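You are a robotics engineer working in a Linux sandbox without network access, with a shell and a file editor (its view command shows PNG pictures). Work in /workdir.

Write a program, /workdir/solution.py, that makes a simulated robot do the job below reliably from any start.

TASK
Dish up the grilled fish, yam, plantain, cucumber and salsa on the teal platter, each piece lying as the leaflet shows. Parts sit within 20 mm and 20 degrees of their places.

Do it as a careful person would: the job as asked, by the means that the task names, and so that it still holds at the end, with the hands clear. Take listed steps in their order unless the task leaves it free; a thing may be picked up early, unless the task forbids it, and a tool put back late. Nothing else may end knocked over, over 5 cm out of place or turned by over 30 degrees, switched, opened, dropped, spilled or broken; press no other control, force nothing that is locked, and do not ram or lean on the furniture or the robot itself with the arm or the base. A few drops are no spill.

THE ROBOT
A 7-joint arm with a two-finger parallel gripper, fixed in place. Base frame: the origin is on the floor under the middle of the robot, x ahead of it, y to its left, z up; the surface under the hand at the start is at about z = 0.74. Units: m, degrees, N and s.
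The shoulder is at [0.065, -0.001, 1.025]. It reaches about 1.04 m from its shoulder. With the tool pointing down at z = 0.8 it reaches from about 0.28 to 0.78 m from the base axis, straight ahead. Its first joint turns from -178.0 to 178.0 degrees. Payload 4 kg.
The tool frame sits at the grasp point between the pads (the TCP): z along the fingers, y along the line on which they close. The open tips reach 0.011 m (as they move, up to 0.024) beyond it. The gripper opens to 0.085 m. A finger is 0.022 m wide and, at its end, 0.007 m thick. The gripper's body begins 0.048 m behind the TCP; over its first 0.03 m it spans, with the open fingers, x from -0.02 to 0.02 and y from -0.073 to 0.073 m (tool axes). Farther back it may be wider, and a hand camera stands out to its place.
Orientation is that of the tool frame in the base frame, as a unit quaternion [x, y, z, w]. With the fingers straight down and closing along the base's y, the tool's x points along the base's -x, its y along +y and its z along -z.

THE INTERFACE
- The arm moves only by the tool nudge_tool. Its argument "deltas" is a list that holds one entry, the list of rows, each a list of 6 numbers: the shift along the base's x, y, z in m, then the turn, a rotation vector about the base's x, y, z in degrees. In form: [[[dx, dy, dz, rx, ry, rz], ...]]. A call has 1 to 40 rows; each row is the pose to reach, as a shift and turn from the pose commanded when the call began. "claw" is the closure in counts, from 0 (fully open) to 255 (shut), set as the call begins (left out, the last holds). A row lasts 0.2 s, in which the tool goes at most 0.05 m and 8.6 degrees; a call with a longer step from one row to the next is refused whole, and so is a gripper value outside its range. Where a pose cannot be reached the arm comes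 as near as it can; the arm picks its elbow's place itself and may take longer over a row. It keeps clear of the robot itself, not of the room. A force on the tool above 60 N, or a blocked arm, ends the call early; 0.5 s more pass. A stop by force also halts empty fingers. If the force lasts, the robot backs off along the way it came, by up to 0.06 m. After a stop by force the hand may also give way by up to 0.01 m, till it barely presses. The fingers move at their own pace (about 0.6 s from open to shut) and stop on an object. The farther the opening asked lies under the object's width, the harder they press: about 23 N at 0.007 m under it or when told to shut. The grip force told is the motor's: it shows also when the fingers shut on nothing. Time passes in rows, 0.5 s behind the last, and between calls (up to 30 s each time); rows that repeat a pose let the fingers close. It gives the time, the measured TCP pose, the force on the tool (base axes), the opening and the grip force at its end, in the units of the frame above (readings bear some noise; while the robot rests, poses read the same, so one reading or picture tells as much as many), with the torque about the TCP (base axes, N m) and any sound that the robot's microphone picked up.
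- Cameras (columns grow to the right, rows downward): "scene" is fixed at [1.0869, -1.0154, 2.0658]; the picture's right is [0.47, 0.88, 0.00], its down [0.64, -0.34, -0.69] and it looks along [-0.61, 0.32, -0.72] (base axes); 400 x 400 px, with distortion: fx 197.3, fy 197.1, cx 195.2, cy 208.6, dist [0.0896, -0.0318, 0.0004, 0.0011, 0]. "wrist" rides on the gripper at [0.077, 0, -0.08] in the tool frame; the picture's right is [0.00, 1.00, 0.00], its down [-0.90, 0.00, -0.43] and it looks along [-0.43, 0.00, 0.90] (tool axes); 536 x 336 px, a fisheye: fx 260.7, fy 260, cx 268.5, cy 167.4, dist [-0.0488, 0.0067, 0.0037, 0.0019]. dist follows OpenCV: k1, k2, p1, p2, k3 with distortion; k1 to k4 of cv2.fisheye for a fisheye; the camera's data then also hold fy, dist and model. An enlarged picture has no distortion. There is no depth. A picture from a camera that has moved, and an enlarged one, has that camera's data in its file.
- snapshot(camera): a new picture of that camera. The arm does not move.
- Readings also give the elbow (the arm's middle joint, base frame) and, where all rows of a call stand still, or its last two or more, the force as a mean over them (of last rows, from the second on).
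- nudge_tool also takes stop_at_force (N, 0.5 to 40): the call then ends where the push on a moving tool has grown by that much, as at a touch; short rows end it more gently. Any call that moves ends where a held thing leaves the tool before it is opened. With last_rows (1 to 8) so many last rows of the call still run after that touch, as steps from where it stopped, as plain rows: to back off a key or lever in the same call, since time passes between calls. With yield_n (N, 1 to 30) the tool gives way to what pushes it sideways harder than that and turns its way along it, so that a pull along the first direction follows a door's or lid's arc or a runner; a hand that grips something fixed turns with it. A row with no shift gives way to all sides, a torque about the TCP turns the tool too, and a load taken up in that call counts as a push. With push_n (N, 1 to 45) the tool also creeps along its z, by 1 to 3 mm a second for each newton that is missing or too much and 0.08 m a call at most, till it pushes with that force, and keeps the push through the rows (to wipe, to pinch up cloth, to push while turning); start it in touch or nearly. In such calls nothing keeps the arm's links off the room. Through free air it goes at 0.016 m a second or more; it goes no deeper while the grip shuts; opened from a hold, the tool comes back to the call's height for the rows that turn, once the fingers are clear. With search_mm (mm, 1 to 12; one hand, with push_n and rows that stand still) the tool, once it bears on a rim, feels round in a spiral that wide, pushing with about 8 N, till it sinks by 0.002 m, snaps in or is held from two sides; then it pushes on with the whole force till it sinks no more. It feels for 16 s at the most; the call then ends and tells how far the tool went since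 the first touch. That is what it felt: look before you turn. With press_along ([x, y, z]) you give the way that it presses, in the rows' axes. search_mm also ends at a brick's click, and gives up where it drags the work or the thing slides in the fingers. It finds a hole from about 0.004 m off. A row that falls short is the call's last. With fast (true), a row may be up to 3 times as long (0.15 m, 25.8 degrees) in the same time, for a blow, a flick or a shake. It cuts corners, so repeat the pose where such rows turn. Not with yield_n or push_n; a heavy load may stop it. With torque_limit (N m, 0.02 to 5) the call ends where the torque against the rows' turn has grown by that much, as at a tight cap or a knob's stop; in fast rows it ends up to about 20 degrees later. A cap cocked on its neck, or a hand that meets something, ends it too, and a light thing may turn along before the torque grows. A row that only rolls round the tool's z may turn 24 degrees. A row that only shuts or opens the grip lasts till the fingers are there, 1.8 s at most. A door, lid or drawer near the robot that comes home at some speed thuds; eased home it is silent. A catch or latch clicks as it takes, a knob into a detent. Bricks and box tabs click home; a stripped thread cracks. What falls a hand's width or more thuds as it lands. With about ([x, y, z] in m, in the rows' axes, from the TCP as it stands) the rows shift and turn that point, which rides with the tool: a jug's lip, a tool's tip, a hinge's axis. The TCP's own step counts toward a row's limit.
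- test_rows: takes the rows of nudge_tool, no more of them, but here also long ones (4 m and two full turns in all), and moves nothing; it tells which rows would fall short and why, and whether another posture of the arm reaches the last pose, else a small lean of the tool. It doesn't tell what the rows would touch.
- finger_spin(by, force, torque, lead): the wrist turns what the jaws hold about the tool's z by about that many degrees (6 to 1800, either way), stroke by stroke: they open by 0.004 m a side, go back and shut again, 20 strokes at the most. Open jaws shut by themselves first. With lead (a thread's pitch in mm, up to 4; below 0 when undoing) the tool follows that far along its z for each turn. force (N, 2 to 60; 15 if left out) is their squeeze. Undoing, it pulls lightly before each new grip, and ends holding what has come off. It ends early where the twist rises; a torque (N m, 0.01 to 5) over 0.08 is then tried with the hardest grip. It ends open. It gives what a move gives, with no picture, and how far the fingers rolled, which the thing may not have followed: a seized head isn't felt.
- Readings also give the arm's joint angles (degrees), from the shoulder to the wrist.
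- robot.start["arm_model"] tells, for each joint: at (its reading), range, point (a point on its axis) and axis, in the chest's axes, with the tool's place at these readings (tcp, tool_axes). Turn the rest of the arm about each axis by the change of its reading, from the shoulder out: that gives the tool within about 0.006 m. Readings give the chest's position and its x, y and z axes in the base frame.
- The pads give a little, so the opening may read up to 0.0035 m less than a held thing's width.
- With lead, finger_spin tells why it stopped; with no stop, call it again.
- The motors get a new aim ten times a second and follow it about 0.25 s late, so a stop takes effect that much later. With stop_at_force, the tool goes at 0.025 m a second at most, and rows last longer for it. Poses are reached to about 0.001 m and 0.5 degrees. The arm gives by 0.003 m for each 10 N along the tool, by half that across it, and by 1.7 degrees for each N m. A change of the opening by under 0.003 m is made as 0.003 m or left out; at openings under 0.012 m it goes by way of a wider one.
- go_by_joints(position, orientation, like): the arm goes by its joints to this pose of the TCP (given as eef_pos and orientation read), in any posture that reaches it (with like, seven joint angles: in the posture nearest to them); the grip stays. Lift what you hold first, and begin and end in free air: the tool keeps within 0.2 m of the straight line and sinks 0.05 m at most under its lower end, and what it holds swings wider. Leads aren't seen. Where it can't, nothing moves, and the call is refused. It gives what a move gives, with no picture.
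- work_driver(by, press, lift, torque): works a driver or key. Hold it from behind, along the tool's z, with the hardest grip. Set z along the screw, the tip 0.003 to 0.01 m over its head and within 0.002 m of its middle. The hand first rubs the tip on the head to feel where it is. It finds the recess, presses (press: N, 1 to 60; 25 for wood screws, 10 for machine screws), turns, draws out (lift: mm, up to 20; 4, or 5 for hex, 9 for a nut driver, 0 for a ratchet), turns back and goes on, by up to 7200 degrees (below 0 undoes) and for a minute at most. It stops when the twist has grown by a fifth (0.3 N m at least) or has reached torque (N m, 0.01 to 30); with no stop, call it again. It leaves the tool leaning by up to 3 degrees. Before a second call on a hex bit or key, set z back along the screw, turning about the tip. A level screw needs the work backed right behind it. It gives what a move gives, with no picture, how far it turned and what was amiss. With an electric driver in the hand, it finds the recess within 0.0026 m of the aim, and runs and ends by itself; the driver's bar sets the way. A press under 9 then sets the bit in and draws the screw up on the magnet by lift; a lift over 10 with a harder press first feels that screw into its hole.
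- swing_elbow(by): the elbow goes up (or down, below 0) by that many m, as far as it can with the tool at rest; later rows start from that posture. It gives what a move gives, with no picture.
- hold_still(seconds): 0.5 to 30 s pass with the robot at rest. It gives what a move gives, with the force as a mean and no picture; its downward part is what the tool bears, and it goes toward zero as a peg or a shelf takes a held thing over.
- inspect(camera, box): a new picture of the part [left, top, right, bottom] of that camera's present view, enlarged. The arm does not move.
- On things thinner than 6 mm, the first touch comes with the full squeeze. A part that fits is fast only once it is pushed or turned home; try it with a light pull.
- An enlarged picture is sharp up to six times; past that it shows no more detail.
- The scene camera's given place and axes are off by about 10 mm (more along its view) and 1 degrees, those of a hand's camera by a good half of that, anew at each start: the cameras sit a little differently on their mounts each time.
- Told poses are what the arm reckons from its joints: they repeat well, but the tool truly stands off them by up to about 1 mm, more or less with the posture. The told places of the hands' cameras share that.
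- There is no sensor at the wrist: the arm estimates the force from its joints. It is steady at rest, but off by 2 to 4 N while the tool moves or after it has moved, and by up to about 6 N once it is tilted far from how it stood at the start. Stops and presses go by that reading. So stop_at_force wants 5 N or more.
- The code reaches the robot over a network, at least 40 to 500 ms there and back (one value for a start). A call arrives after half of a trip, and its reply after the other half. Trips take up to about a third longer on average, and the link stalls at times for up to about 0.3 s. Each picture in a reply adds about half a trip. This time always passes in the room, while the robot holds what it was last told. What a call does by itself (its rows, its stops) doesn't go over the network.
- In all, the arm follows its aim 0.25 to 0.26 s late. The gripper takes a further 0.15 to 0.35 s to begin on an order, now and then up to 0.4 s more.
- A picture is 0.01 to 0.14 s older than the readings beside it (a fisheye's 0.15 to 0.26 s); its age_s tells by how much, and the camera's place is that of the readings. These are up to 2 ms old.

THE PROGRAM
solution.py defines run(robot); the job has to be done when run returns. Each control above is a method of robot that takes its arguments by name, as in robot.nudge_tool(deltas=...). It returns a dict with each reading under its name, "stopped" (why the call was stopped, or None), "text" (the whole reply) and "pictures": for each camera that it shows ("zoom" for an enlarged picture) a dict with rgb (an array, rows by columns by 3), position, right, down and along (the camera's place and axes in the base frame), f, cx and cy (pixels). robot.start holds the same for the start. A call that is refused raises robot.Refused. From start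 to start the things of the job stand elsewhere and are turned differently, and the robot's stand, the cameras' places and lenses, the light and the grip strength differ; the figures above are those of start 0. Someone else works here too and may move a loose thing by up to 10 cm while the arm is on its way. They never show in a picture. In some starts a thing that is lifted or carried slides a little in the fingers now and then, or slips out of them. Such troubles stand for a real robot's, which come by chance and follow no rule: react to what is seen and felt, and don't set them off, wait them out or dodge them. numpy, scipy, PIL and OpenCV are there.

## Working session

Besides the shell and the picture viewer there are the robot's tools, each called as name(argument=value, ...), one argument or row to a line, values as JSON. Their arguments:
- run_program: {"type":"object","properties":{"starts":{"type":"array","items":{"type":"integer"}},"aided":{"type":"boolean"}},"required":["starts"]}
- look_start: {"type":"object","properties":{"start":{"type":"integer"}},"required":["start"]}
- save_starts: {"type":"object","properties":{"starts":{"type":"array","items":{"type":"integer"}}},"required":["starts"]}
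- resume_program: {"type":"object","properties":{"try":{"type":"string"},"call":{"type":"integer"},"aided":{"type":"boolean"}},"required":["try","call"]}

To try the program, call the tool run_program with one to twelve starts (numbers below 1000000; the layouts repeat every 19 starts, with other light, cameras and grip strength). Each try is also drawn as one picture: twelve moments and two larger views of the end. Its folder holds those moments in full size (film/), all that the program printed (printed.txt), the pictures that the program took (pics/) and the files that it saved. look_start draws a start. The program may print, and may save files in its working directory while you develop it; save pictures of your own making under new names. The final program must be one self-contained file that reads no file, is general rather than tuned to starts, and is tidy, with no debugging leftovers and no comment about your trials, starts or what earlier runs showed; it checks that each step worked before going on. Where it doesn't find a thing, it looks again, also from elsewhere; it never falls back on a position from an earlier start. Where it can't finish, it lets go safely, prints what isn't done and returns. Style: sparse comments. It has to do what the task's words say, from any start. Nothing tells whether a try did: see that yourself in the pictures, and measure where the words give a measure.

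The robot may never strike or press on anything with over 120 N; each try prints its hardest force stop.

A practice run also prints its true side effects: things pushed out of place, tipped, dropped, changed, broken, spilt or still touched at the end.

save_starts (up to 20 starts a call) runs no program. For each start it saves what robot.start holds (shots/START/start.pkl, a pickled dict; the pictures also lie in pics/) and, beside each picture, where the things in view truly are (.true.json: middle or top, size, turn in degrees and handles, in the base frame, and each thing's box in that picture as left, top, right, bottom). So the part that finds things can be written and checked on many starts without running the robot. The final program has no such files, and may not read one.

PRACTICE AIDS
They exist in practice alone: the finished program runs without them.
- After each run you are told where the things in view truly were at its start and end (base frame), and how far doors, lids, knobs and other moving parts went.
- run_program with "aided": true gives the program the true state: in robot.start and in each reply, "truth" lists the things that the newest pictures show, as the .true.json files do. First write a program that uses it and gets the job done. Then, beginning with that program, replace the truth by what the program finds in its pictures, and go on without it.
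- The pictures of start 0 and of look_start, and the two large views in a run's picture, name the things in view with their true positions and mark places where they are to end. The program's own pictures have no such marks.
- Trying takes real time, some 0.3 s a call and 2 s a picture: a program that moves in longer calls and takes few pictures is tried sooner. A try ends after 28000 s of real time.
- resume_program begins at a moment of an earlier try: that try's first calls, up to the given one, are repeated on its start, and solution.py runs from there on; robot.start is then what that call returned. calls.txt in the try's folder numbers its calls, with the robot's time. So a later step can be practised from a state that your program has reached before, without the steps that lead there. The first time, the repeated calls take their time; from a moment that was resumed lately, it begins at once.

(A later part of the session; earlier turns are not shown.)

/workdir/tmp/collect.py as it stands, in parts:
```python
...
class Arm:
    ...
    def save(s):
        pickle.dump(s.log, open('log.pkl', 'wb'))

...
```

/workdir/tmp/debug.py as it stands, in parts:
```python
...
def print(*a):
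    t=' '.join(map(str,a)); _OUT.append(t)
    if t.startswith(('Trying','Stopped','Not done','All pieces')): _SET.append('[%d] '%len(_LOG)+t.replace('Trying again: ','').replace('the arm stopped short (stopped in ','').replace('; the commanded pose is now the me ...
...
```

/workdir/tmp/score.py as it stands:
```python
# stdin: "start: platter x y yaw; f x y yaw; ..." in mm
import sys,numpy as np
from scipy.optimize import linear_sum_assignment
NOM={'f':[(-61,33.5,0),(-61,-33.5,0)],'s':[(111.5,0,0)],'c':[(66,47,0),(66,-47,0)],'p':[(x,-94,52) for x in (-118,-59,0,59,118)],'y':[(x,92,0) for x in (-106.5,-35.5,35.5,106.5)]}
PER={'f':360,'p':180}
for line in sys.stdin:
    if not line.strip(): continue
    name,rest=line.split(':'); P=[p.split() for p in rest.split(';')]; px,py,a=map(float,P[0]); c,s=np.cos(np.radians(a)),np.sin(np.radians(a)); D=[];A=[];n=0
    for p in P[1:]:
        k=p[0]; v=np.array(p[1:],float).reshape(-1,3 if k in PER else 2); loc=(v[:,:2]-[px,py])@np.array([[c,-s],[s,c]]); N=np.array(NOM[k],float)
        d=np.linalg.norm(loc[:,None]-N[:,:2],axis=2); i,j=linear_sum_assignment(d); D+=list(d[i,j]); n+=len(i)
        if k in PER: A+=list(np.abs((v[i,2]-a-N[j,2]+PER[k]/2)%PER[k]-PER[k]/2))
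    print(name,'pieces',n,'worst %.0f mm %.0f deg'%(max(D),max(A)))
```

View /workdir/runs/062_start300/film.png

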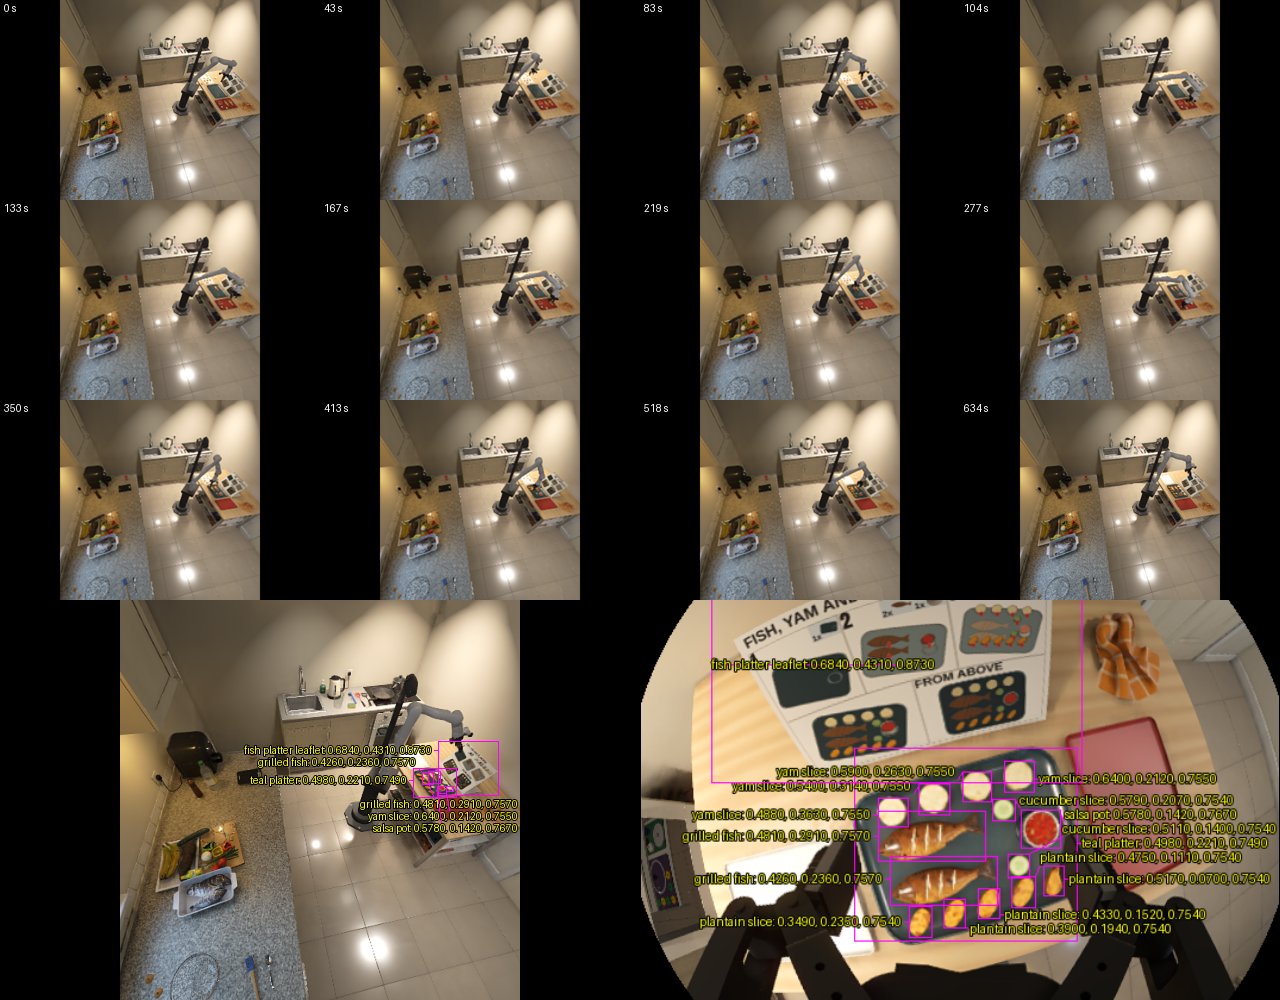

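run_program(
  starts=[310,311,312,313,314,315,316,317,318],
)

```text
start 310: the program ran to its end; ended at 572 s after 242 calls; force stops 0; side effects: none; picture: runs/063_start310/film.png
truly, at the start (base frame, m): teal platter middle [0.467, -0.151, 0.749], turned -89.0 degrees; grilled fish middle [0.55, -0.466, 0.755], turned -90.0 degrees; grilled fish middle [0.47, -0.466, 0.755], turned -90.0 degrees; yam slice middle [0.644, 0.177, 0.749], turned -86.0 degrees; yam slice middle [0.52, 0.111, 0.753], turned -135.0 degrees; yam slice middle [0.482, 0.232, 0.753], turned -90.0 degrees; yam slice middle [0.628, 0.251, 0.749], turned 57.0 degrees; plantain slice middle [0.409, 0.249, 0.752], turned 0.0 degrees; plantain slice middle [0.409, 0.187, 0.752], turned 0.0 degrees; plantain slice middle [0.409, 0.125, 0.752], turned 0.0 degrees; plantain slice middle [0.34, 0.227, 0.752], turned -90.0 degrees; plantain slice middle [0.34, 0.147, 0.752], turned -90.0 degrees; cucumber slice middle [0.397, -0.517, 0.752], turned -90.0 degrees; cucumber slice middle [0.338, -0.547, 0.752], turned -34.0 degrees; salsa pot middle [0.363, -0.422, 0.765], turned -90.0 degrees; red tray middle [0.445, -0.467, 0.746], turned -90.0 degrees
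truly, at the end (base frame, m): teal platter middle [0.467, -0.151, 0.749], turned -89.0 degrees; grilled fish middle [0.426, -0.092, 0.757], turned -88.0 degrees; grilled fish middle [0.503, -0.09, 0.757], turned -89.0 degrees; yam slice middle [0.562, -0.114, 0.755], turned -64.0 degrees; yam slice middle [0.564, -0.256, 0.755], turned 167.0 degrees; yam slice middle [0.559, -0.043, 0.755], turned -119.0 degrees; yam slice middle [0.562, -0.185, 0.755], turned 79.0 degrees; plantain slice middle [0.372, -0.155, 0.754], turned -35.0 degrees; plantain slice middle [0.37, -0.037, 0.754], turned -37.0 degrees; plantain slice middle [0.373, -0.213, 0.754], turned -39.0 degrees; plantain slice middle [0.37, -0.095, 0.754], turned 144.0 degrees; plantain slice middle [0.373, -0.272, 0.754], turned 144.0 degrees; cucumber slice middle [0.514, -0.216, 0.754], turned -9.0 degrees; cucumber slice middle [0.42, -0.219, 0.754], turned -23.0 degrees; salsa pot middle [0.47, -0.264, 0.767], turned -89.0 degrees; fish platter leaflet middle [0.75, -0.192, 0.873], turned -86.0 degrees
All pieces lie on the platter as the leaflet shows.

start 311: the program ran to its end; ended at 653 s after 236 calls; force stops 0; side effects: none; picture: runs/063_start311/film.png
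truly, at the start (base frame, m): teal platter middle [0.526, 0.344, 0.749], turned -42.0 degrees; grilled fish middle [0.825, 0.165, 0.755], turned -45.0 degrees; grilled fish middle [0.768, 0.109, 0.755], turned -45.0 degrees; yam slice middle [0.337, 0.683, 0.753], turned -10.0 degrees; yam slice middle [0.395, 0.595, 0.753], turned -45.0 degrees; yam slice middle [0.283, 0.611, 0.753], turned -45.0 degrees; yam slice middle [0.346, 0.547, 0.753], turned -45.0 degrees; plantain slice middle [0.219, 0.571, 0.752], turned 45.0 degrees; plantain slice middle [0.263, 0.528, 0.752], turned 45.0 degrees; plantain slice middle [0.257, 0.411, 0.752], turned -26.0 degrees; plantain slice middle [0.186, 0.507, 0.752], turned -45.0 degrees; plantain slice middle [0.145, 0.451, 0.748], turned -36.0 degrees; salsa pot middle [0.671, 0.036, 0.765], turned -128.0 degrees; white tray middle [0.289, 0.553, 0.746], turned -45.0 degrees
truly, at the end (base frame, m): teal platter middle [0.526, 0.344, 0.749], turned -42.0 degrees; grilled fish middle [0.455, 0.358, 0.757], turned -41.0 degrees; grilled fish middle [0.507, 0.415, 0.757], turned -43.0 degrees; yam slice middle [0.67, 0.342, 0.755], turned 7.0 degrees; yam slice middle [0.564, 0.437, 0.755], turned -37.0 degrees; yam slice middle [0.512, 0.485, 0.755], turned -69.0 degrees; yam slice middle [0.617, 0.39, 0.755], turned -53.0 degrees; plantain slice middle [0.42, 0.313, 0.754], turned 9.0 degrees; plantain slice middle [0.376, 0.353, 0.754], turned 8.0 degrees; plantain slice middle [0.508, 0.234, 0.754], turned -171.0 degrees; plantain slice middle [0.465, 0.274, 0.754], turned -168.0 degrees; plantain slice middle [0.551, 0.195, 0.754], turned -169.0 degrees; cucumber slice middle [0.607, 0.335, 0.754], turned -85.0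 degrees; cucumber slice middle [0.543, 0.265, 0.754], turned 158.0 degrees; salsa pot middle [0.609, 0.269, 0.767], turned -130.0 degrees
All pieces lie on the platter as the leaflet shows.

start 312: the program ran to its end; ended at 551 s after 235 calls; force stops 0; side effects: none; picture: runs/063_start312/film.png
truly, at the start (base frame, m): teal platter middle [0.466, 0.403, 0.749], turned -41.0 degrees; grilled fish middle [0.754, 0.236, 0.755], turned -45.0 degrees; grilled fish middle [0.697, 0.179, 0.755], turned -45.0 degrees; yam slice middle [0.38, 0.792, 0.749], turned -129.0 degrees; yam slice middle [0.398, 0.701, 0.749], turned -142.0 degrees; yam slice middle [0.139, 0.767, 0.749], turned 37.0 degrees; yam slice middle [0.276, 0.618, 0.753], turned -45.0 degrees; plantain slice middle [0.148, 0.642, 0.752], turned 45.0 degrees; plantain slice middle [0.192, 0.598, 0.752], turned 45.0 degrees; plantain slice middle [0.236, 0.554, 0.752], turned 45.0 degrees; plantain slice middle [0.115, 0.578, 0.752], turned -45.0 degrees; plantain slice middle [0.172, 0.521, 0.752], turned -45.0 degrees; salsa pot middle [0.564, 0.112, 0.765], turned 90.0 degrees; white tray middle [0.218, 0.624, 0.746], turned -45.0 degrees
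truly, at the end (base frame, m): teal platter middle [0.466, 0.403, 0.749], turned -41.0 degrees; grilled fish middle [0.394, 0.415, 0.757], turned -41.0 degrees; grilled fish middle [0.444, 0.473, 0.757], turned -41.0 degrees; yam slice middle [0.554, 0.452, 0.755], turned -130.0 degrees; yam slice middle [0.608, 0.405, 0.755], turned -133.0 degrees; yam slice middle [0.5, 0.498, 0.755], turned -4.0 degrees; yam slice middle [0.447, 0.545, 0.755], turned -67.0 degrees; plantain slice middle [0.358, 0.37, 0.754], turned 10.0 degrees; plantain slice middle [0.314, 0.409, 0.754], turned 10.0 degrees; plantain slice middle [0.448, 0.294, 0.754], turned 10.0 degrees; plantain slice middle [0.492, 0.254, 0.754], turned -168.0 degrees; plantain slice middle [0.402, 0.332, 0.754], turned -169.0 degrees; cucumber slice middle [0.546, 0.396, 0.754], turned 24.0 degrees; cucumber slice middle [0.484, 0.325, 0.754], turned -46.0 degrees; salsa pot middle [0.55, 0.33, 0.767], turned 88.0 degrees
All pieces lie on the platter as the leaflet shows.

start 313: the program ran to its end; ended at 653 s after 274 calls; force stops 0; side effects: none; picture: runs/063_start313/film.png
truly, at the start (base frame, m): teal platter middle [0.481, 0.354, 0.749], turned -45.0 degrees; grilled fish middle [0.792, 0.2, 0.755], turned -45.0 degrees; grilled fish middle [0.736, 0.143, 0.755], turned -45.0 degrees; yam slice middle [0.296, 0.694, 0.753], turned -45.0 degrees; yam slice middle [0.395, 0.698, 0.749], turned 108.0 degrees; yam slice middle [0.355, 0.78, 0.749], turned -62.0 degrees; yam slice middle [0.311, 0.583, 0.753], turned -45.0 degrees; plantain slice middle [0.184, 0.607, 0.752], turned 45.0 degrees; plantain slice middle [0.194, 0.467, 0.752], turned -75.0 degrees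; plantain slice middle [0.216, 0.38, 0.748], turned -54.0 degrees; plantain slice middle [0.245, 0.555, 0.752], turned 38.0 degrees; plantain slice middle [0.296, 0.523, 0.752], turned -48.0 degrees; cucumber slice middle [0.72, 0.056, 0.752], turned -45.0 degrees; cucumber slice middle [0.638, 0.033, 0.752], turned 62.0 degrees; salsa pot middle [0.594, 0.096, 0.765], turned 35.0 degrees
truly, at the end (base frame, m): teal platter middle [0.481, 0.354, 0.749], turned -45.0 degrees; grilled fish middle [0.411, 0.369, 0.757], turned -45.0 degrees; grilled fish middle [0.465, 0.424, 0.757], turned -45.0 degrees; yam slice middle [0.524, 0.446, 0.755], turned -50.0 degrees; yam slice middle [0.574, 0.395, 0.755], turned 124.0 degrees; yam slice middle [0.624, 0.344, 0.755], turned -67.0 degrees; yam slice middle [0.474, 0.496, 0.755], turned -61.0 degrees; plantain slice middle [0.332, 0.369, 0.754], turned 6.0 degrees; plantain slice middle [0.499, 0.203, 0.754], turned -174.0 degrees; plantain slice middle [0.457, 0.244, 0.754], turned -174.0 degrees; plantain slice middle [0.415, 0.286, 0.754], turned 5.0 degrees; plantain slice middle [0.373, 0.328, 0.754], turned -174.0 degrees; cucumber slice middle [0.562, 0.341, 0.754], turned -119.0 degrees; cucumber slice middle [0.495, 0.273, 0.754], turned 17.0 degrees; salsa pot middle [0.561, 0.275, 0.767], turned 30.0 degrees
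Trying again: the arm stopped short (stopped in row 6: the held thing left the tool; the commanded pose is now the measured one)
All pieces lie on the platter as the leaflet shows.

start 314: the program ran to its end; ended at 739 s after 285 calls; force stops 0; side effects: none; picture: runs/063_start314/film.png
truly, at the start (base frame, m): teal platter middle [0.387, 0.261, 0.749], turned -46.0 degrees; grilled fish middle [0.719, 0.13, 0.755], turned -45.0 degrees; grilled fish middle [0.662, 0.073, 0.755], turned -45.0 degrees; yam slice middle [0.27, 0.6, 0.753], turned 128.0 degrees; yam slice middle [0.378, 0.628, 0.749], turned -161.0 degrees; yam slice middle [0.172, 0.602, 0.753], turned -76.0 degrees; yam slice middle [0.155, 0.726, 0.749], turned -91.0 degrees; plantain slice middle [0.113, 0.536, 0.752], turned 45.0 degrees; plantain slice middle [0.158, 0.505, 0.752], turned 136.0 degrees; plantain slice middle [0.078, 0.45, 0.752], turned 59.0 degrees; plantain slice middle [0.092, 0.361, 0.748], turned 135.0 degrees; plantain slice middle [0.206, 0.412, 0.752], turned 60.0 degrees; salsa pot middle [0.552, 0.061, 0.765], turned -24.0 degrees; white tray middle [0.183, 0.518, 0.746], turned -45.0 degrees
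truly, at the end (base frame, m): teal platter middle [0.387, 0.261, 0.749], turned -46.0 degrees; grilled fish middle [0.318, 0.279, 0.757], turned -45.0 degrees; grilled fish middle [0.372, 0.333, 0.757], turned -47.0 degrees; yam slice middle [0.381, 0.403, 0.755], turned 122.0 degrees; yam slice middle [0.481, 0.302, 0.755], turned 163.0 degrees; yam slice middle [0.432, 0.353, 0.755], turned -162.0 degrees; yam slice middle [0.531, 0.251, 0.755], turned -107.0 degrees; plantain slice middle [0.32, 0.195, 0.754], turned 7.0 degrees; plantain slice middle [0.278, 0.237, 0.754], turned -175.0 degrees; plantain slice middle [0.238, 0.28, 0.754], turned 4.0 degrees; plantain slice middle [0.403, 0.11, 0.754], turned 7.0 degrees; plantain slice middle [0.36, 0.153, 0.754], turned 6.0 degrees; cucumber slice middle [0.468, 0.244, 0.754], turned -166.0 degrees; cucumber slice middle [0.401, 0.181, 0.754], turned -128.0 degrees; salsa pot middle [0.465, 0.182, 0.767], turned -20.0 degrees; fish platter leaflet middle [0.647, 0.482, 0.873], turned -44.0 degrees
Trying again: the fish has moved
All pieces lie on the platter as the leaflet shows.

start 315: the program ran to its end; ended at 619 s after 238 calls; force stops 0; side effects: none; picture: runs/063_start315/film.png
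truly, at the start (base frame, m): teal platter middle [0.348, 0.361, 0.749], turned -45.0 degrees; grilled fish middle [0.648, 0.201, 0.755], turned -45.0 degrees; grilled fish middle [0.591, 0.144, 0.755], turned -45.0 degrees; yam slice middle [0.247, 0.757, 0.749], turned -39.0 degrees; yam slice middle [0.218, 0.631, 0.753], turned -45.0 degrees; yam slice middle [0.106, 0.646, 0.753], turned -45.0 degrees; yam slice middle [0.17, 0.583, 0.753], turned -45.0 degrees; plantain slice middle [0.042, 0.607, 0.752], turned 45.0 degrees; plantain slice middle [0.086, 0.563, 0.752], turned 45.0 degrees; plantain slice middle [0.089, 0.468, 0.752], turned 141.0 degrees; plantain slice middle [0.009, 0.542, 0.752], turned -45.0 degrees; plantain slice middle [-0.005, 0.463, 0.748], turned 146.0 degrees; cucumber slice middle [0.576, 0.057, 0.752], turned -45.0 degrees; cucumber slice middle [0.532, 0.013, 0.752], turned -45.0 degrees; salsa pot middle [0.455, 0.088, 0.765], turned 101.0 degrees; white tray middle [0.112, 0.588, 0.746], turned -45.0 degrees
truly, at the end (base frame, m): teal platter middle [0.348, 0.361, 0.749], turned -45.0 degrees; grilled fish middle [0.276, 0.377, 0.757], turned -45.0 degrees; grilled fish middle [0.331, 0.431, 0.757], turned -45.0 degrees; yam slice middle [0.49, 0.353, 0.755], turned -53.0 degrees; yam slice middle [0.439, 0.403, 0.755], turned -50.0 degrees; yam slice middle [0.389, 0.453, 0.755], turned -70.0 degrees; yam slice middle [0.339, 0.503, 0.755], turned -70.0 degrees; plantain slice middle [0.325, 0.251, 0.754], turned 8.0 degrees; plantain slice middle [0.24, 0.334, 0.754], turned 7.0 degrees; plantain slice middle [0.197, 0.375, 0.754], turned -174.0 degrees; plantain slice middle [0.281, 0.293, 0.754], turned 7.0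 degrees; plantain slice middle [0.364, 0.209, 0.754], turned 7.0 degrees; cucumber slice middle [0.428, 0.348, 0.754], turned 20.0 degrees; cucumber slice middle [0.362, 0.28, 0.754], turned -50.0 degrees; salsa pot middle [0.427, 0.281, 0.767], turned 97.0 degrees; fish platter leaflet middle [0.547, 0.579, 0.873], turned -44.0 degrees
All pieces lie on the platter as the leaflet shows.

start 316: the program ran to its end; ended at 658 s after 282 calls; force stops 0; side effects: none; picture: runs/063_start316/film.png
truly, at the start (base frame, m): teal platter middle [0.457, 0.273, 0.749], turned -44.0 degrees; grilled fish middle [0.754, 0.095, 0.755], turned -45.0 degrees; grilled fish middle [0.697, 0.038, 0.755], turned -45.0 degrees; yam slice middle [0.26, 0.588, 0.753], turned -45.0 degrees; yam slice middle [0.346, 0.528, 0.753], turned 88.0 degrees; yam slice middle [0.138, 0.634, 0.749], turned -41.0 degrees; yam slice middle [0.276, 0.477, 0.753], turned -45.0 degrees; plantain slice middle [0.148, 0.501, 0.752], turned 45.0 degrees; plantain slice middle [0.192, 0.457, 0.752], turned 45.0 degrees; plantain slice middle [0.252, 0.418, 0.752], turned -25.0 degrees; plantain slice middle [0.115, 0.436, 0.752], turned -45.0 degrees; plantain slice middle [0.172, 0.38, 0.752], turned -45.0 degrees; cucumber slice middle [0.64, -0.004, 0.752], turned -51.0 degrees; cucumber slice middle [0.638, -0.093, 0.752], turned -45.0 degrees; salsa pot middle [0.561, -0.024, 0.765], turned -59.0 degrees; white tray middle [0.218, 0.482, 0.746], turned -45.0 degrees
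truly, at the end (base frame, m): teal platter middle [0.457, 0.273, 0.749], turned -44.0 degrees; grilled fish middle [0.385, 0.288, 0.757], turned -44.0 degrees; grilled fish middle [0.439, 0.344, 0.757], turned -45.0 degrees; yam slice middle [0.445, 0.415, 0.755], turned -59.0 degrees; yam slice middle [0.599, 0.268, 0.755], turned 93.0 degrees; yam slice middle [0.547, 0.316, 0.755], turned -67.0 degrees; yam slice middle [0.497, 0.366, 0.755], turned -60.0 degrees; plantain slice middle [0.391, 0.205, 0.754], turned 9.0 degrees; plantain slice middle [0.306, 0.287, 0.754], turned 7.0 degrees; plantain slice middle [0.476, 0.122, 0.754], turned 7.0 degrees; plantain slice middle [0.348, 0.246, 0.754], turned -171.0 degrees; plantain slice middle [0.432, 0.164, 0.754], turned -173.0 degrees; cucumber slice middle [0.537, 0.261, 0.754], turned -125.0 degrees; cucumber slice middle [0.47, 0.193, 0.754], turned -49.0 degrees; salsa pot middle [0.538, 0.195, 0.767], turned -63.0 degrees; fish platter leaflet middle [0.711, 0.432, 0.873], turned -36.0 degrees
Trying again: the fish has moved
Trying again: the arm stopped short (stopped in row 20: the held thing left the tool; the commanded pose is now the measured one)
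All pieces lie on the platter as the leaflet shows.

start 317: the program ran to its end; ended at 600 s after 237 calls; force stops 0; side effects: none; picture: runs/063_start317/film.png
truly, at the start (base frame, m): teal platter middle [0.391, 0.251, 0.749], turned -42.0 degrees; grilled fish middle [0.719, 0.13, 0.755], turned -45.0 degrees; grilled fish middle [0.662, 0.073, 0.755], turned -45.0 degrees; yam slice middle [0.301, 0.697, 0.749], turned 151.0 degrees; yam slice middle [0.33, 0.628, 0.749], turned 46.0 degrees; yam slice middle [0.177, 0.576, 0.753], turned -45.0 degrees; yam slice middle [0.24, 0.512, 0.753], turned -45.0 degrees; plantain slice middle [0.113, 0.536, 0.752], turned 45.0 degrees; plantain slice middle [0.157, 0.492, 0.752], turned 45.0 degrees; plantain slice middle [0.201, 0.448, 0.752], turned 45.0 degrees; plantain slice middle [0.08, 0.472, 0.752], turned -45.0 degrees; plantain slice middle [0.136, 0.415, 0.752], turned -45.0 degrees; cucumber slice middle [0.632, 0.001, 0.752], turned -85.0 degrees; cucumber slice middle [0.602, -0.058, 0.752], turned -45.0 degrees; salsa pot middle [0.523, 0.036, 0.765], turned 158.0 degrees; white tray middle [0.182, 0.518, 0.746], turned -45.0 degrees
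truly, at the end (base frame, m): teal platter middle [0.391, 0.251, 0.749], turned -42.0 degrees; grilled fish middle [0.319, 0.264, 0.757], turned -42.0 degrees; grilled fish middle [0.371, 0.321, 0.757], turned -43.0 degrees; yam slice middle [0.534, 0.25, 0.755], turned 149.0 degrees; yam slice middle [0.48, 0.296, 0.755], turned 63.0 degrees; yam slice middle [0.429, 0.346, 0.755], turned -57.0 degrees; yam slice middle [0.376, 0.394, 0.755], turned -58.0 degrees; plantain slice middle [0.327, 0.181, 0.754], turned 11.0 degrees; plantain slice middle [0.241, 0.261, 0.754], turned 8.0 degrees; plantain slice middle [0.284, 0.221, 0.754], turned 7.0 degrees; plantain slice middle [0.371, 0.141, 0.754], turned -169.0 degrees; plantain slice middle [0.413, 0.101, 0.754], turned -171.0 degrees; cucumber slice middle [0.471, 0.241, 0.754], turned -7.0 degrees; cucumber slice middle [0.408, 0.171, 0.754], turned -48.0 degrees; salsa pot middle [0.473, 0.176, 0.767], turned 155.0 degrees; fish platter leaflet middle [0.627, 0.511, 0.873], turned -43.0 degrees
All pieces lie on the platter as the leaflet shows.

start 318: the program ran to its end; ended at 757 s after 278 calls; force stops 0; side effects: none; picture: runs/063_start318/film.png
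truly, at the start (base frame, m): teal platter middle [0.428, -0.152, 0.749], turned -92.0 degrees; grilled fish middle [0.55, -0.466, 0.755], turned -90.0 degrees; grilled fish middle [0.47, -0.466, 0.755], turned -90.0 degrees; yam slice middle [0.512, 0.217, 0.753], turned 51.0 degrees; yam slice middle [0.674, 0.141, 0.749], turned -149.0 degrees; yam slice middle [0.678, 0.334, 0.749], turned -50.0 degrees; yam slice middle [0.482, 0.142, 0.753], turned -90.0 degrees; plantain slice middle [0.409, 0.249, 0.752], turned 0.0 degrees; plantain slice middle [0.331, 0.241, 0.752], turned -57.0 degrees; plantain slice middle [0.409, 0.125, 0.752], turned 0.0 degrees; plantain slice middle [0.273, 0.079, 0.748], turned 83.0 degrees; plantain slice middle [0.34, 0.147, 0.752], turned -90.0 degrees; cucumber slice middle [0.397, -0.517, 0.752], turned -90.0 degrees; cucumber slice middle [0.335, -0.517, 0.752], turned -90.0 degrees; salsa pot middle [0.361, -0.441, 0.765], turned -123.0 degrees; red tray middle [0.445, -0.467, 0.746], turned -90.0 degrees
truly, at the end (base frame, m): teal platter middle [0.428, -0.152, 0.749], turned -92.0 degrees; grilled fish middle [0.393, -0.09, 0.757], turned -92.0 degrees; grilled fish middle [0.47, -0.093, 0.757], turned -93.0 degrees; yam slice middle [0.525, -0.12, 0.755], turned 0.0 degrees; yam slice middle [0.523, -0.191, 0.755], turned 129.0 degrees; yam slice middle [0.52, -0.262, 0.755], turned -61.0 degrees; yam slice middle [0.528, -0.05, 0.755], turned -102.0 degrees; plantain slice middle [0.336, -0.09, 0.754], turned -41.0 degrees; plantain slice middle [0.332, -0.208, 0.754], turned 139.0 degrees; plantain slice middle [0.339, -0.031, 0.754], turned -42.0 degrees; plantain slice middle [0.33, -0.267, 0.754], turned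 -40.0 degrees; plantain slice middle [0.335, -0.15, 0.754], turned 139.0 degrees; cucumber slice middle [0.474, -0.22, 0.754], turned -162.0 degrees; cucumber slice middle [0.379, -0.217, 0.754], turned -113.0 degrees; salsa pot middle [0.425, -0.264, 0.767], turned -125.0 degrees; fish platter leaflet middle [0.744, -0.148, 0.873], turned -96.0 degrees
All pieces lie on the platter as the leaflet shows.
```

```bash
cd /workdir/runs/062_start301; awk '$4=="snapshot"{printf "%s ", $1}' calls.txt; echo; awk '$4!="snapshot" && $4!="nudge_tool"{printf "%s:%s ", $1,$4}' calls.txt
```

```text
3 5 7 9 11 13 15 18 20 46 50 56 58 116 120 126 129 131 135 141 143 145 149 155 157 159 163 169 171 173 177 183 185 187 195 197 199 202 204 208 214 216 219 223 229 231 234 238 244 247 249 253 259 261 263 268 274 276 278 282 288 290 292 296 302 304 306 310 316 318 320 324 330 332 
16:swing_elbow 127:swing_elbow 200:swing_elbow 217:swing_elbow 232:swing_elbow 245:swing_elbow 
```

```bash
cd /workdir; python tmp/score.py <<'E'
310: 467 -151 -89; f 426 -92 -88 503 -90 -89; y 562 -114 564 -256 559 -43 562 -185; p 372 -155 -35 370 -37 -37 373 -213 -39 370 -95 144 373 -272 144; c 514 -216 420 -219; s 470 -264
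311: 526 344 -42; f 455 358 -41 507 415 -43; y 670 342 564 437 512 485 617 390; p 420 313 9 376 353 8 508 234 -171 465 274 -168 551 195 -169; c 607 335 543 265; s 609 269
312: 466 403 -41; f 394 415 -41 444 473 -41; y 554 452 608 405 500 498 447 545; p 358 370 10 314 409 10 448 294 10 492 254 -168 402 332 -169; c 546 396 484 325; s 550 330
313: 481 354 -45; f 411 369 -45 465 424 -45; y 524 446 574 395 624 344 474 496; p 332 369 6 499 203 -174 457 244 -174 415 286 5 373 328 -174; c 562 341 495 273; s 561 275
314: 387 261 -46; f 318 279 -45 372 333 -47; y 381 403 481 302 432 353 531 251; p 320 195 7 278 237 -175 238 280 4 403 110 7 360 153 6; c 468 244 401 181; s 465 182
315: 348 361 -45; f 276 377 -45 331 431 -45; y 490 353 439 403 389 453 339 503; p 325 251 8 240 334 7 197 375 -174 281 293 7 364 209 7; c 428 348 362 280; s 427 281
316: 457 273 -44; f 385 288 -44 439 344 -45; y 445 415 599 268 547 316 497 366; p 391 205 9 306 287 7 476 122 7 348 246 -171 432 164 -173; c 537 261 470 193; s 538 195
317: 391 251 -42; f 319 264 -42 371 321 -43; y 534 250 480 296 429 346 376 394; p 327 181 11 241 261 8 284 221 7 371 141 -169 413 101 -171; c 471 241 408 171; s 473 176
318: 428 -152 -92; f 393 -90 -92 470 -93 -93; y 525 -120 523 -191 520 -262 528 -50; p 336 -90 -41 332 -208 139 339 -31 -42 330 -267 -40 335 -150 139; c 474 -220 379 -217; s 425 -264
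E
cmp solution.py runs/063_start318/solution.py && echo same
python - <<'E'
from PIL import Image
import glob
T=[Image.open(f'runs/062_start301/pics/{n:03d}_wrist.png').convert('RGB').resize((402,252)) for n in (185,187,195,197)]
T+=[Image.open(sorted(glob.glob(f'runs/063_start{s}/pics/*_wrist.png'))[-1]).convert('RGB').resize((402,252)) for s in (313,314,316,318)]
c=Image.new('RGB',(1608,504))
for i,t in enumerate(T): c.paste(t,(402*(i%4),252*(i//4)))
c.save('tmp/l.png')
E
```

```text
310 pieces 14 worst 7 mm 2 deg
311 pieces 14 worst 7 mm 2 deg
312 pieces 14 worst 5 mm 1 deg
313 pieces 14 worst 5 mm 2 deg
314 pieces 14 worst 6 mm 2 deg
315 pieces 14 worst 6 mm 1 deg
316 pieces 14 worst 6 mm 1 deg
317 pieces 14 worst 5 mm 3 deg
318 pieces 14 worst 6 mm 2 deg
sameTraceback (most recent call last):
  File "<stdin>", line 3, in <module>
    fp = builtins.open(filename, "rb")
FileNotFoundError: [Errno 2] No such file or directory: 'runs/062_start301/pics/185_wrist.png'
```

View /workdir/tmp/l.png

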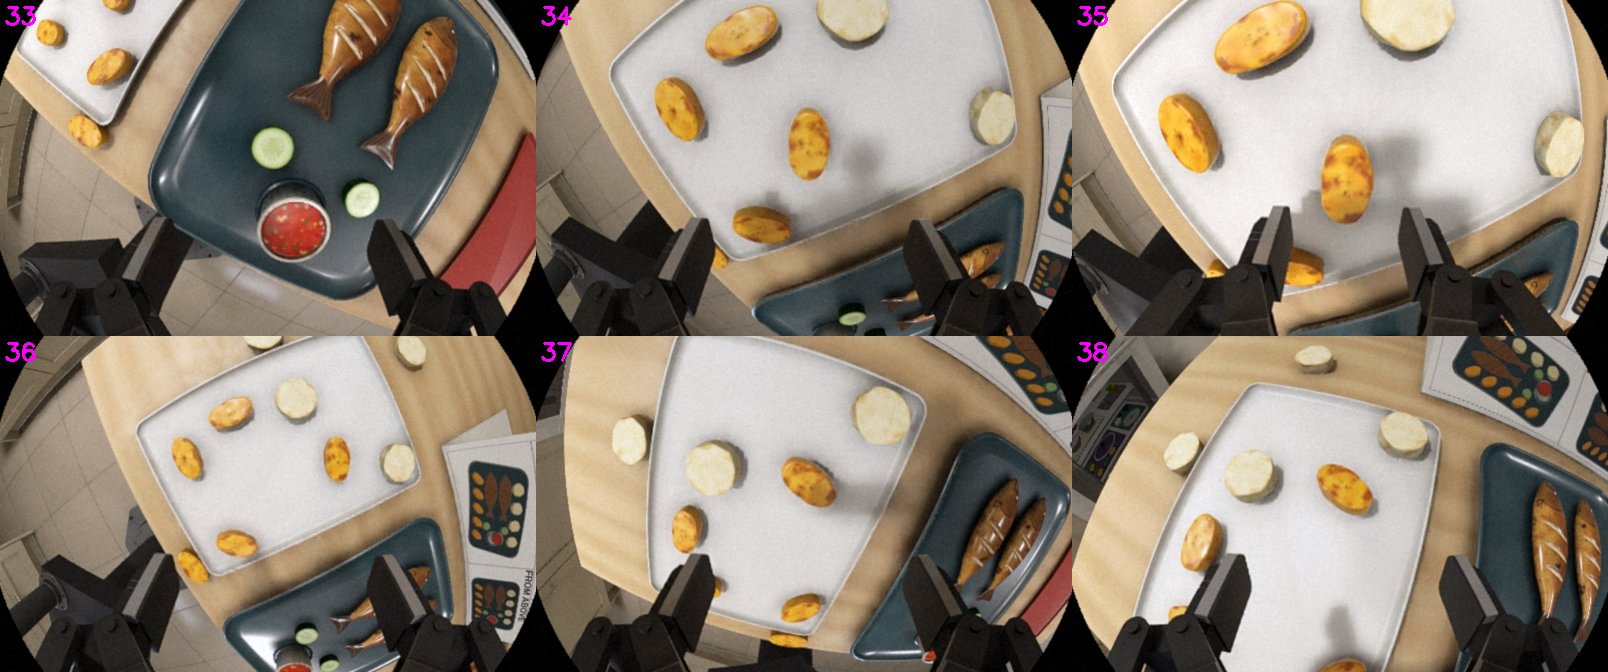

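```bash
cd /workdir && cmp solution.py tmp/final_062.py && echo identical && wc -l solution.py && python3 -c "import ast;ast.parse(open('solution.py').read());print('parses')" && grep -nE "open\(|pickle|imwrite|imread|truth|np\.load|np\.save" solution.py; grep -n "#" solution.py | head -40; ls runs | tail -22
```

```text
identical
1595 solution.py
parses
16:WOOD = np.array([175.0, 142.0, 99.0])  # the table's colour in plain light
20:# The leaflet's steps, in the platter's frame: x toward the ring. A fish's x runs from head to tail.
90:    edge_z: float          # height of the outline that the camera sees
91:    period: float          # turn after which it looks the same; 0 if round
92:    floor: float = 0.0     # dishes: height of the floor
93:    wall: float = 0.0      # dishes: how far the wall slopes inward
94:    least: float = 0.0     # food: the edge score that it takes to believe in a new piece
95:    width: float = 0.0     # food: between the pads
96:    squeeze: float = 0.0035  # food: how far under that width the fingers are sent
97:    tender: bool = False   # food: takes only the lightest grip
99:    tip_z: float = 0.004   # food: height of the fingertips in the grip
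121:# The leaflet stands on its front edge, which gives its pose, and leans back toward +y.
130:# ---------------------------------------------------------------- seeing
270:        # The foot shows on the side that faces the camera.
446:# ---------------------------------------------------------------- what is known of the table
448:CREDIT = 0.12  # evidence that a piece is spared where it is expected
455:    lift: float = 0.0      # how high it has come to lie on something else
456:    grain: float = np.inf  # size of a pixel in the view that gave the pose
457:    merit: float = 0.0     # by how much its best sighting passed the least score
458:    gauged: bool = True    # whether its lift is known
459:    slack: float = 0.0     # how much narrower it has proved than its kind
461:    misses: list = field(default_factory=list)  # hand poses that failed to take it
498:    spread: float = 0.2  # how far from the dishes pieces are looked for
502:    upset: set = field(default_factory=set)  # kinds of which a piece may no longer lie flat
503:    tried: list = field(default_factory=list)  # where faint pieces were reached for
709:# ---------------------------------------------------------------- planning
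710:# A hand pose is (x, y, z, heading, lean): the heading is the way to the camera's side,
711:# and with a positive lean the fingers point that way.
786:    pose: np.ndarray       # under the TCP, with x along the heading
787:    depth: float           # from the TCP down to its foot
834:        # Put the middle of the pad, at the height where it meets the piece, on the grip point.
954:        # Pushed off its middle, a piece turns about a point on the other side.
1041:# ---------------------------------------------------------------- moving
1187:# ---------------------------------------------------------------- the job
1189:SIDES = ((0, 0), (0, 48), (90, 0), (-90, 0), (0, 24))  # turns and leans for looking at a place
1201:    # Getting about and looking
1381:    # Handling one piece
1469:    # The recipe
061_start234
061_start253
061_start272
062_start300
062_start301
062_start302
062_start303
062_start304
062_start305
062_start306
062_start307
062_start308
062_start309
063_start310
063_start311
063_start312
063_start313
063_start314
063_start315
063_start316
063_start317
063_start318
```

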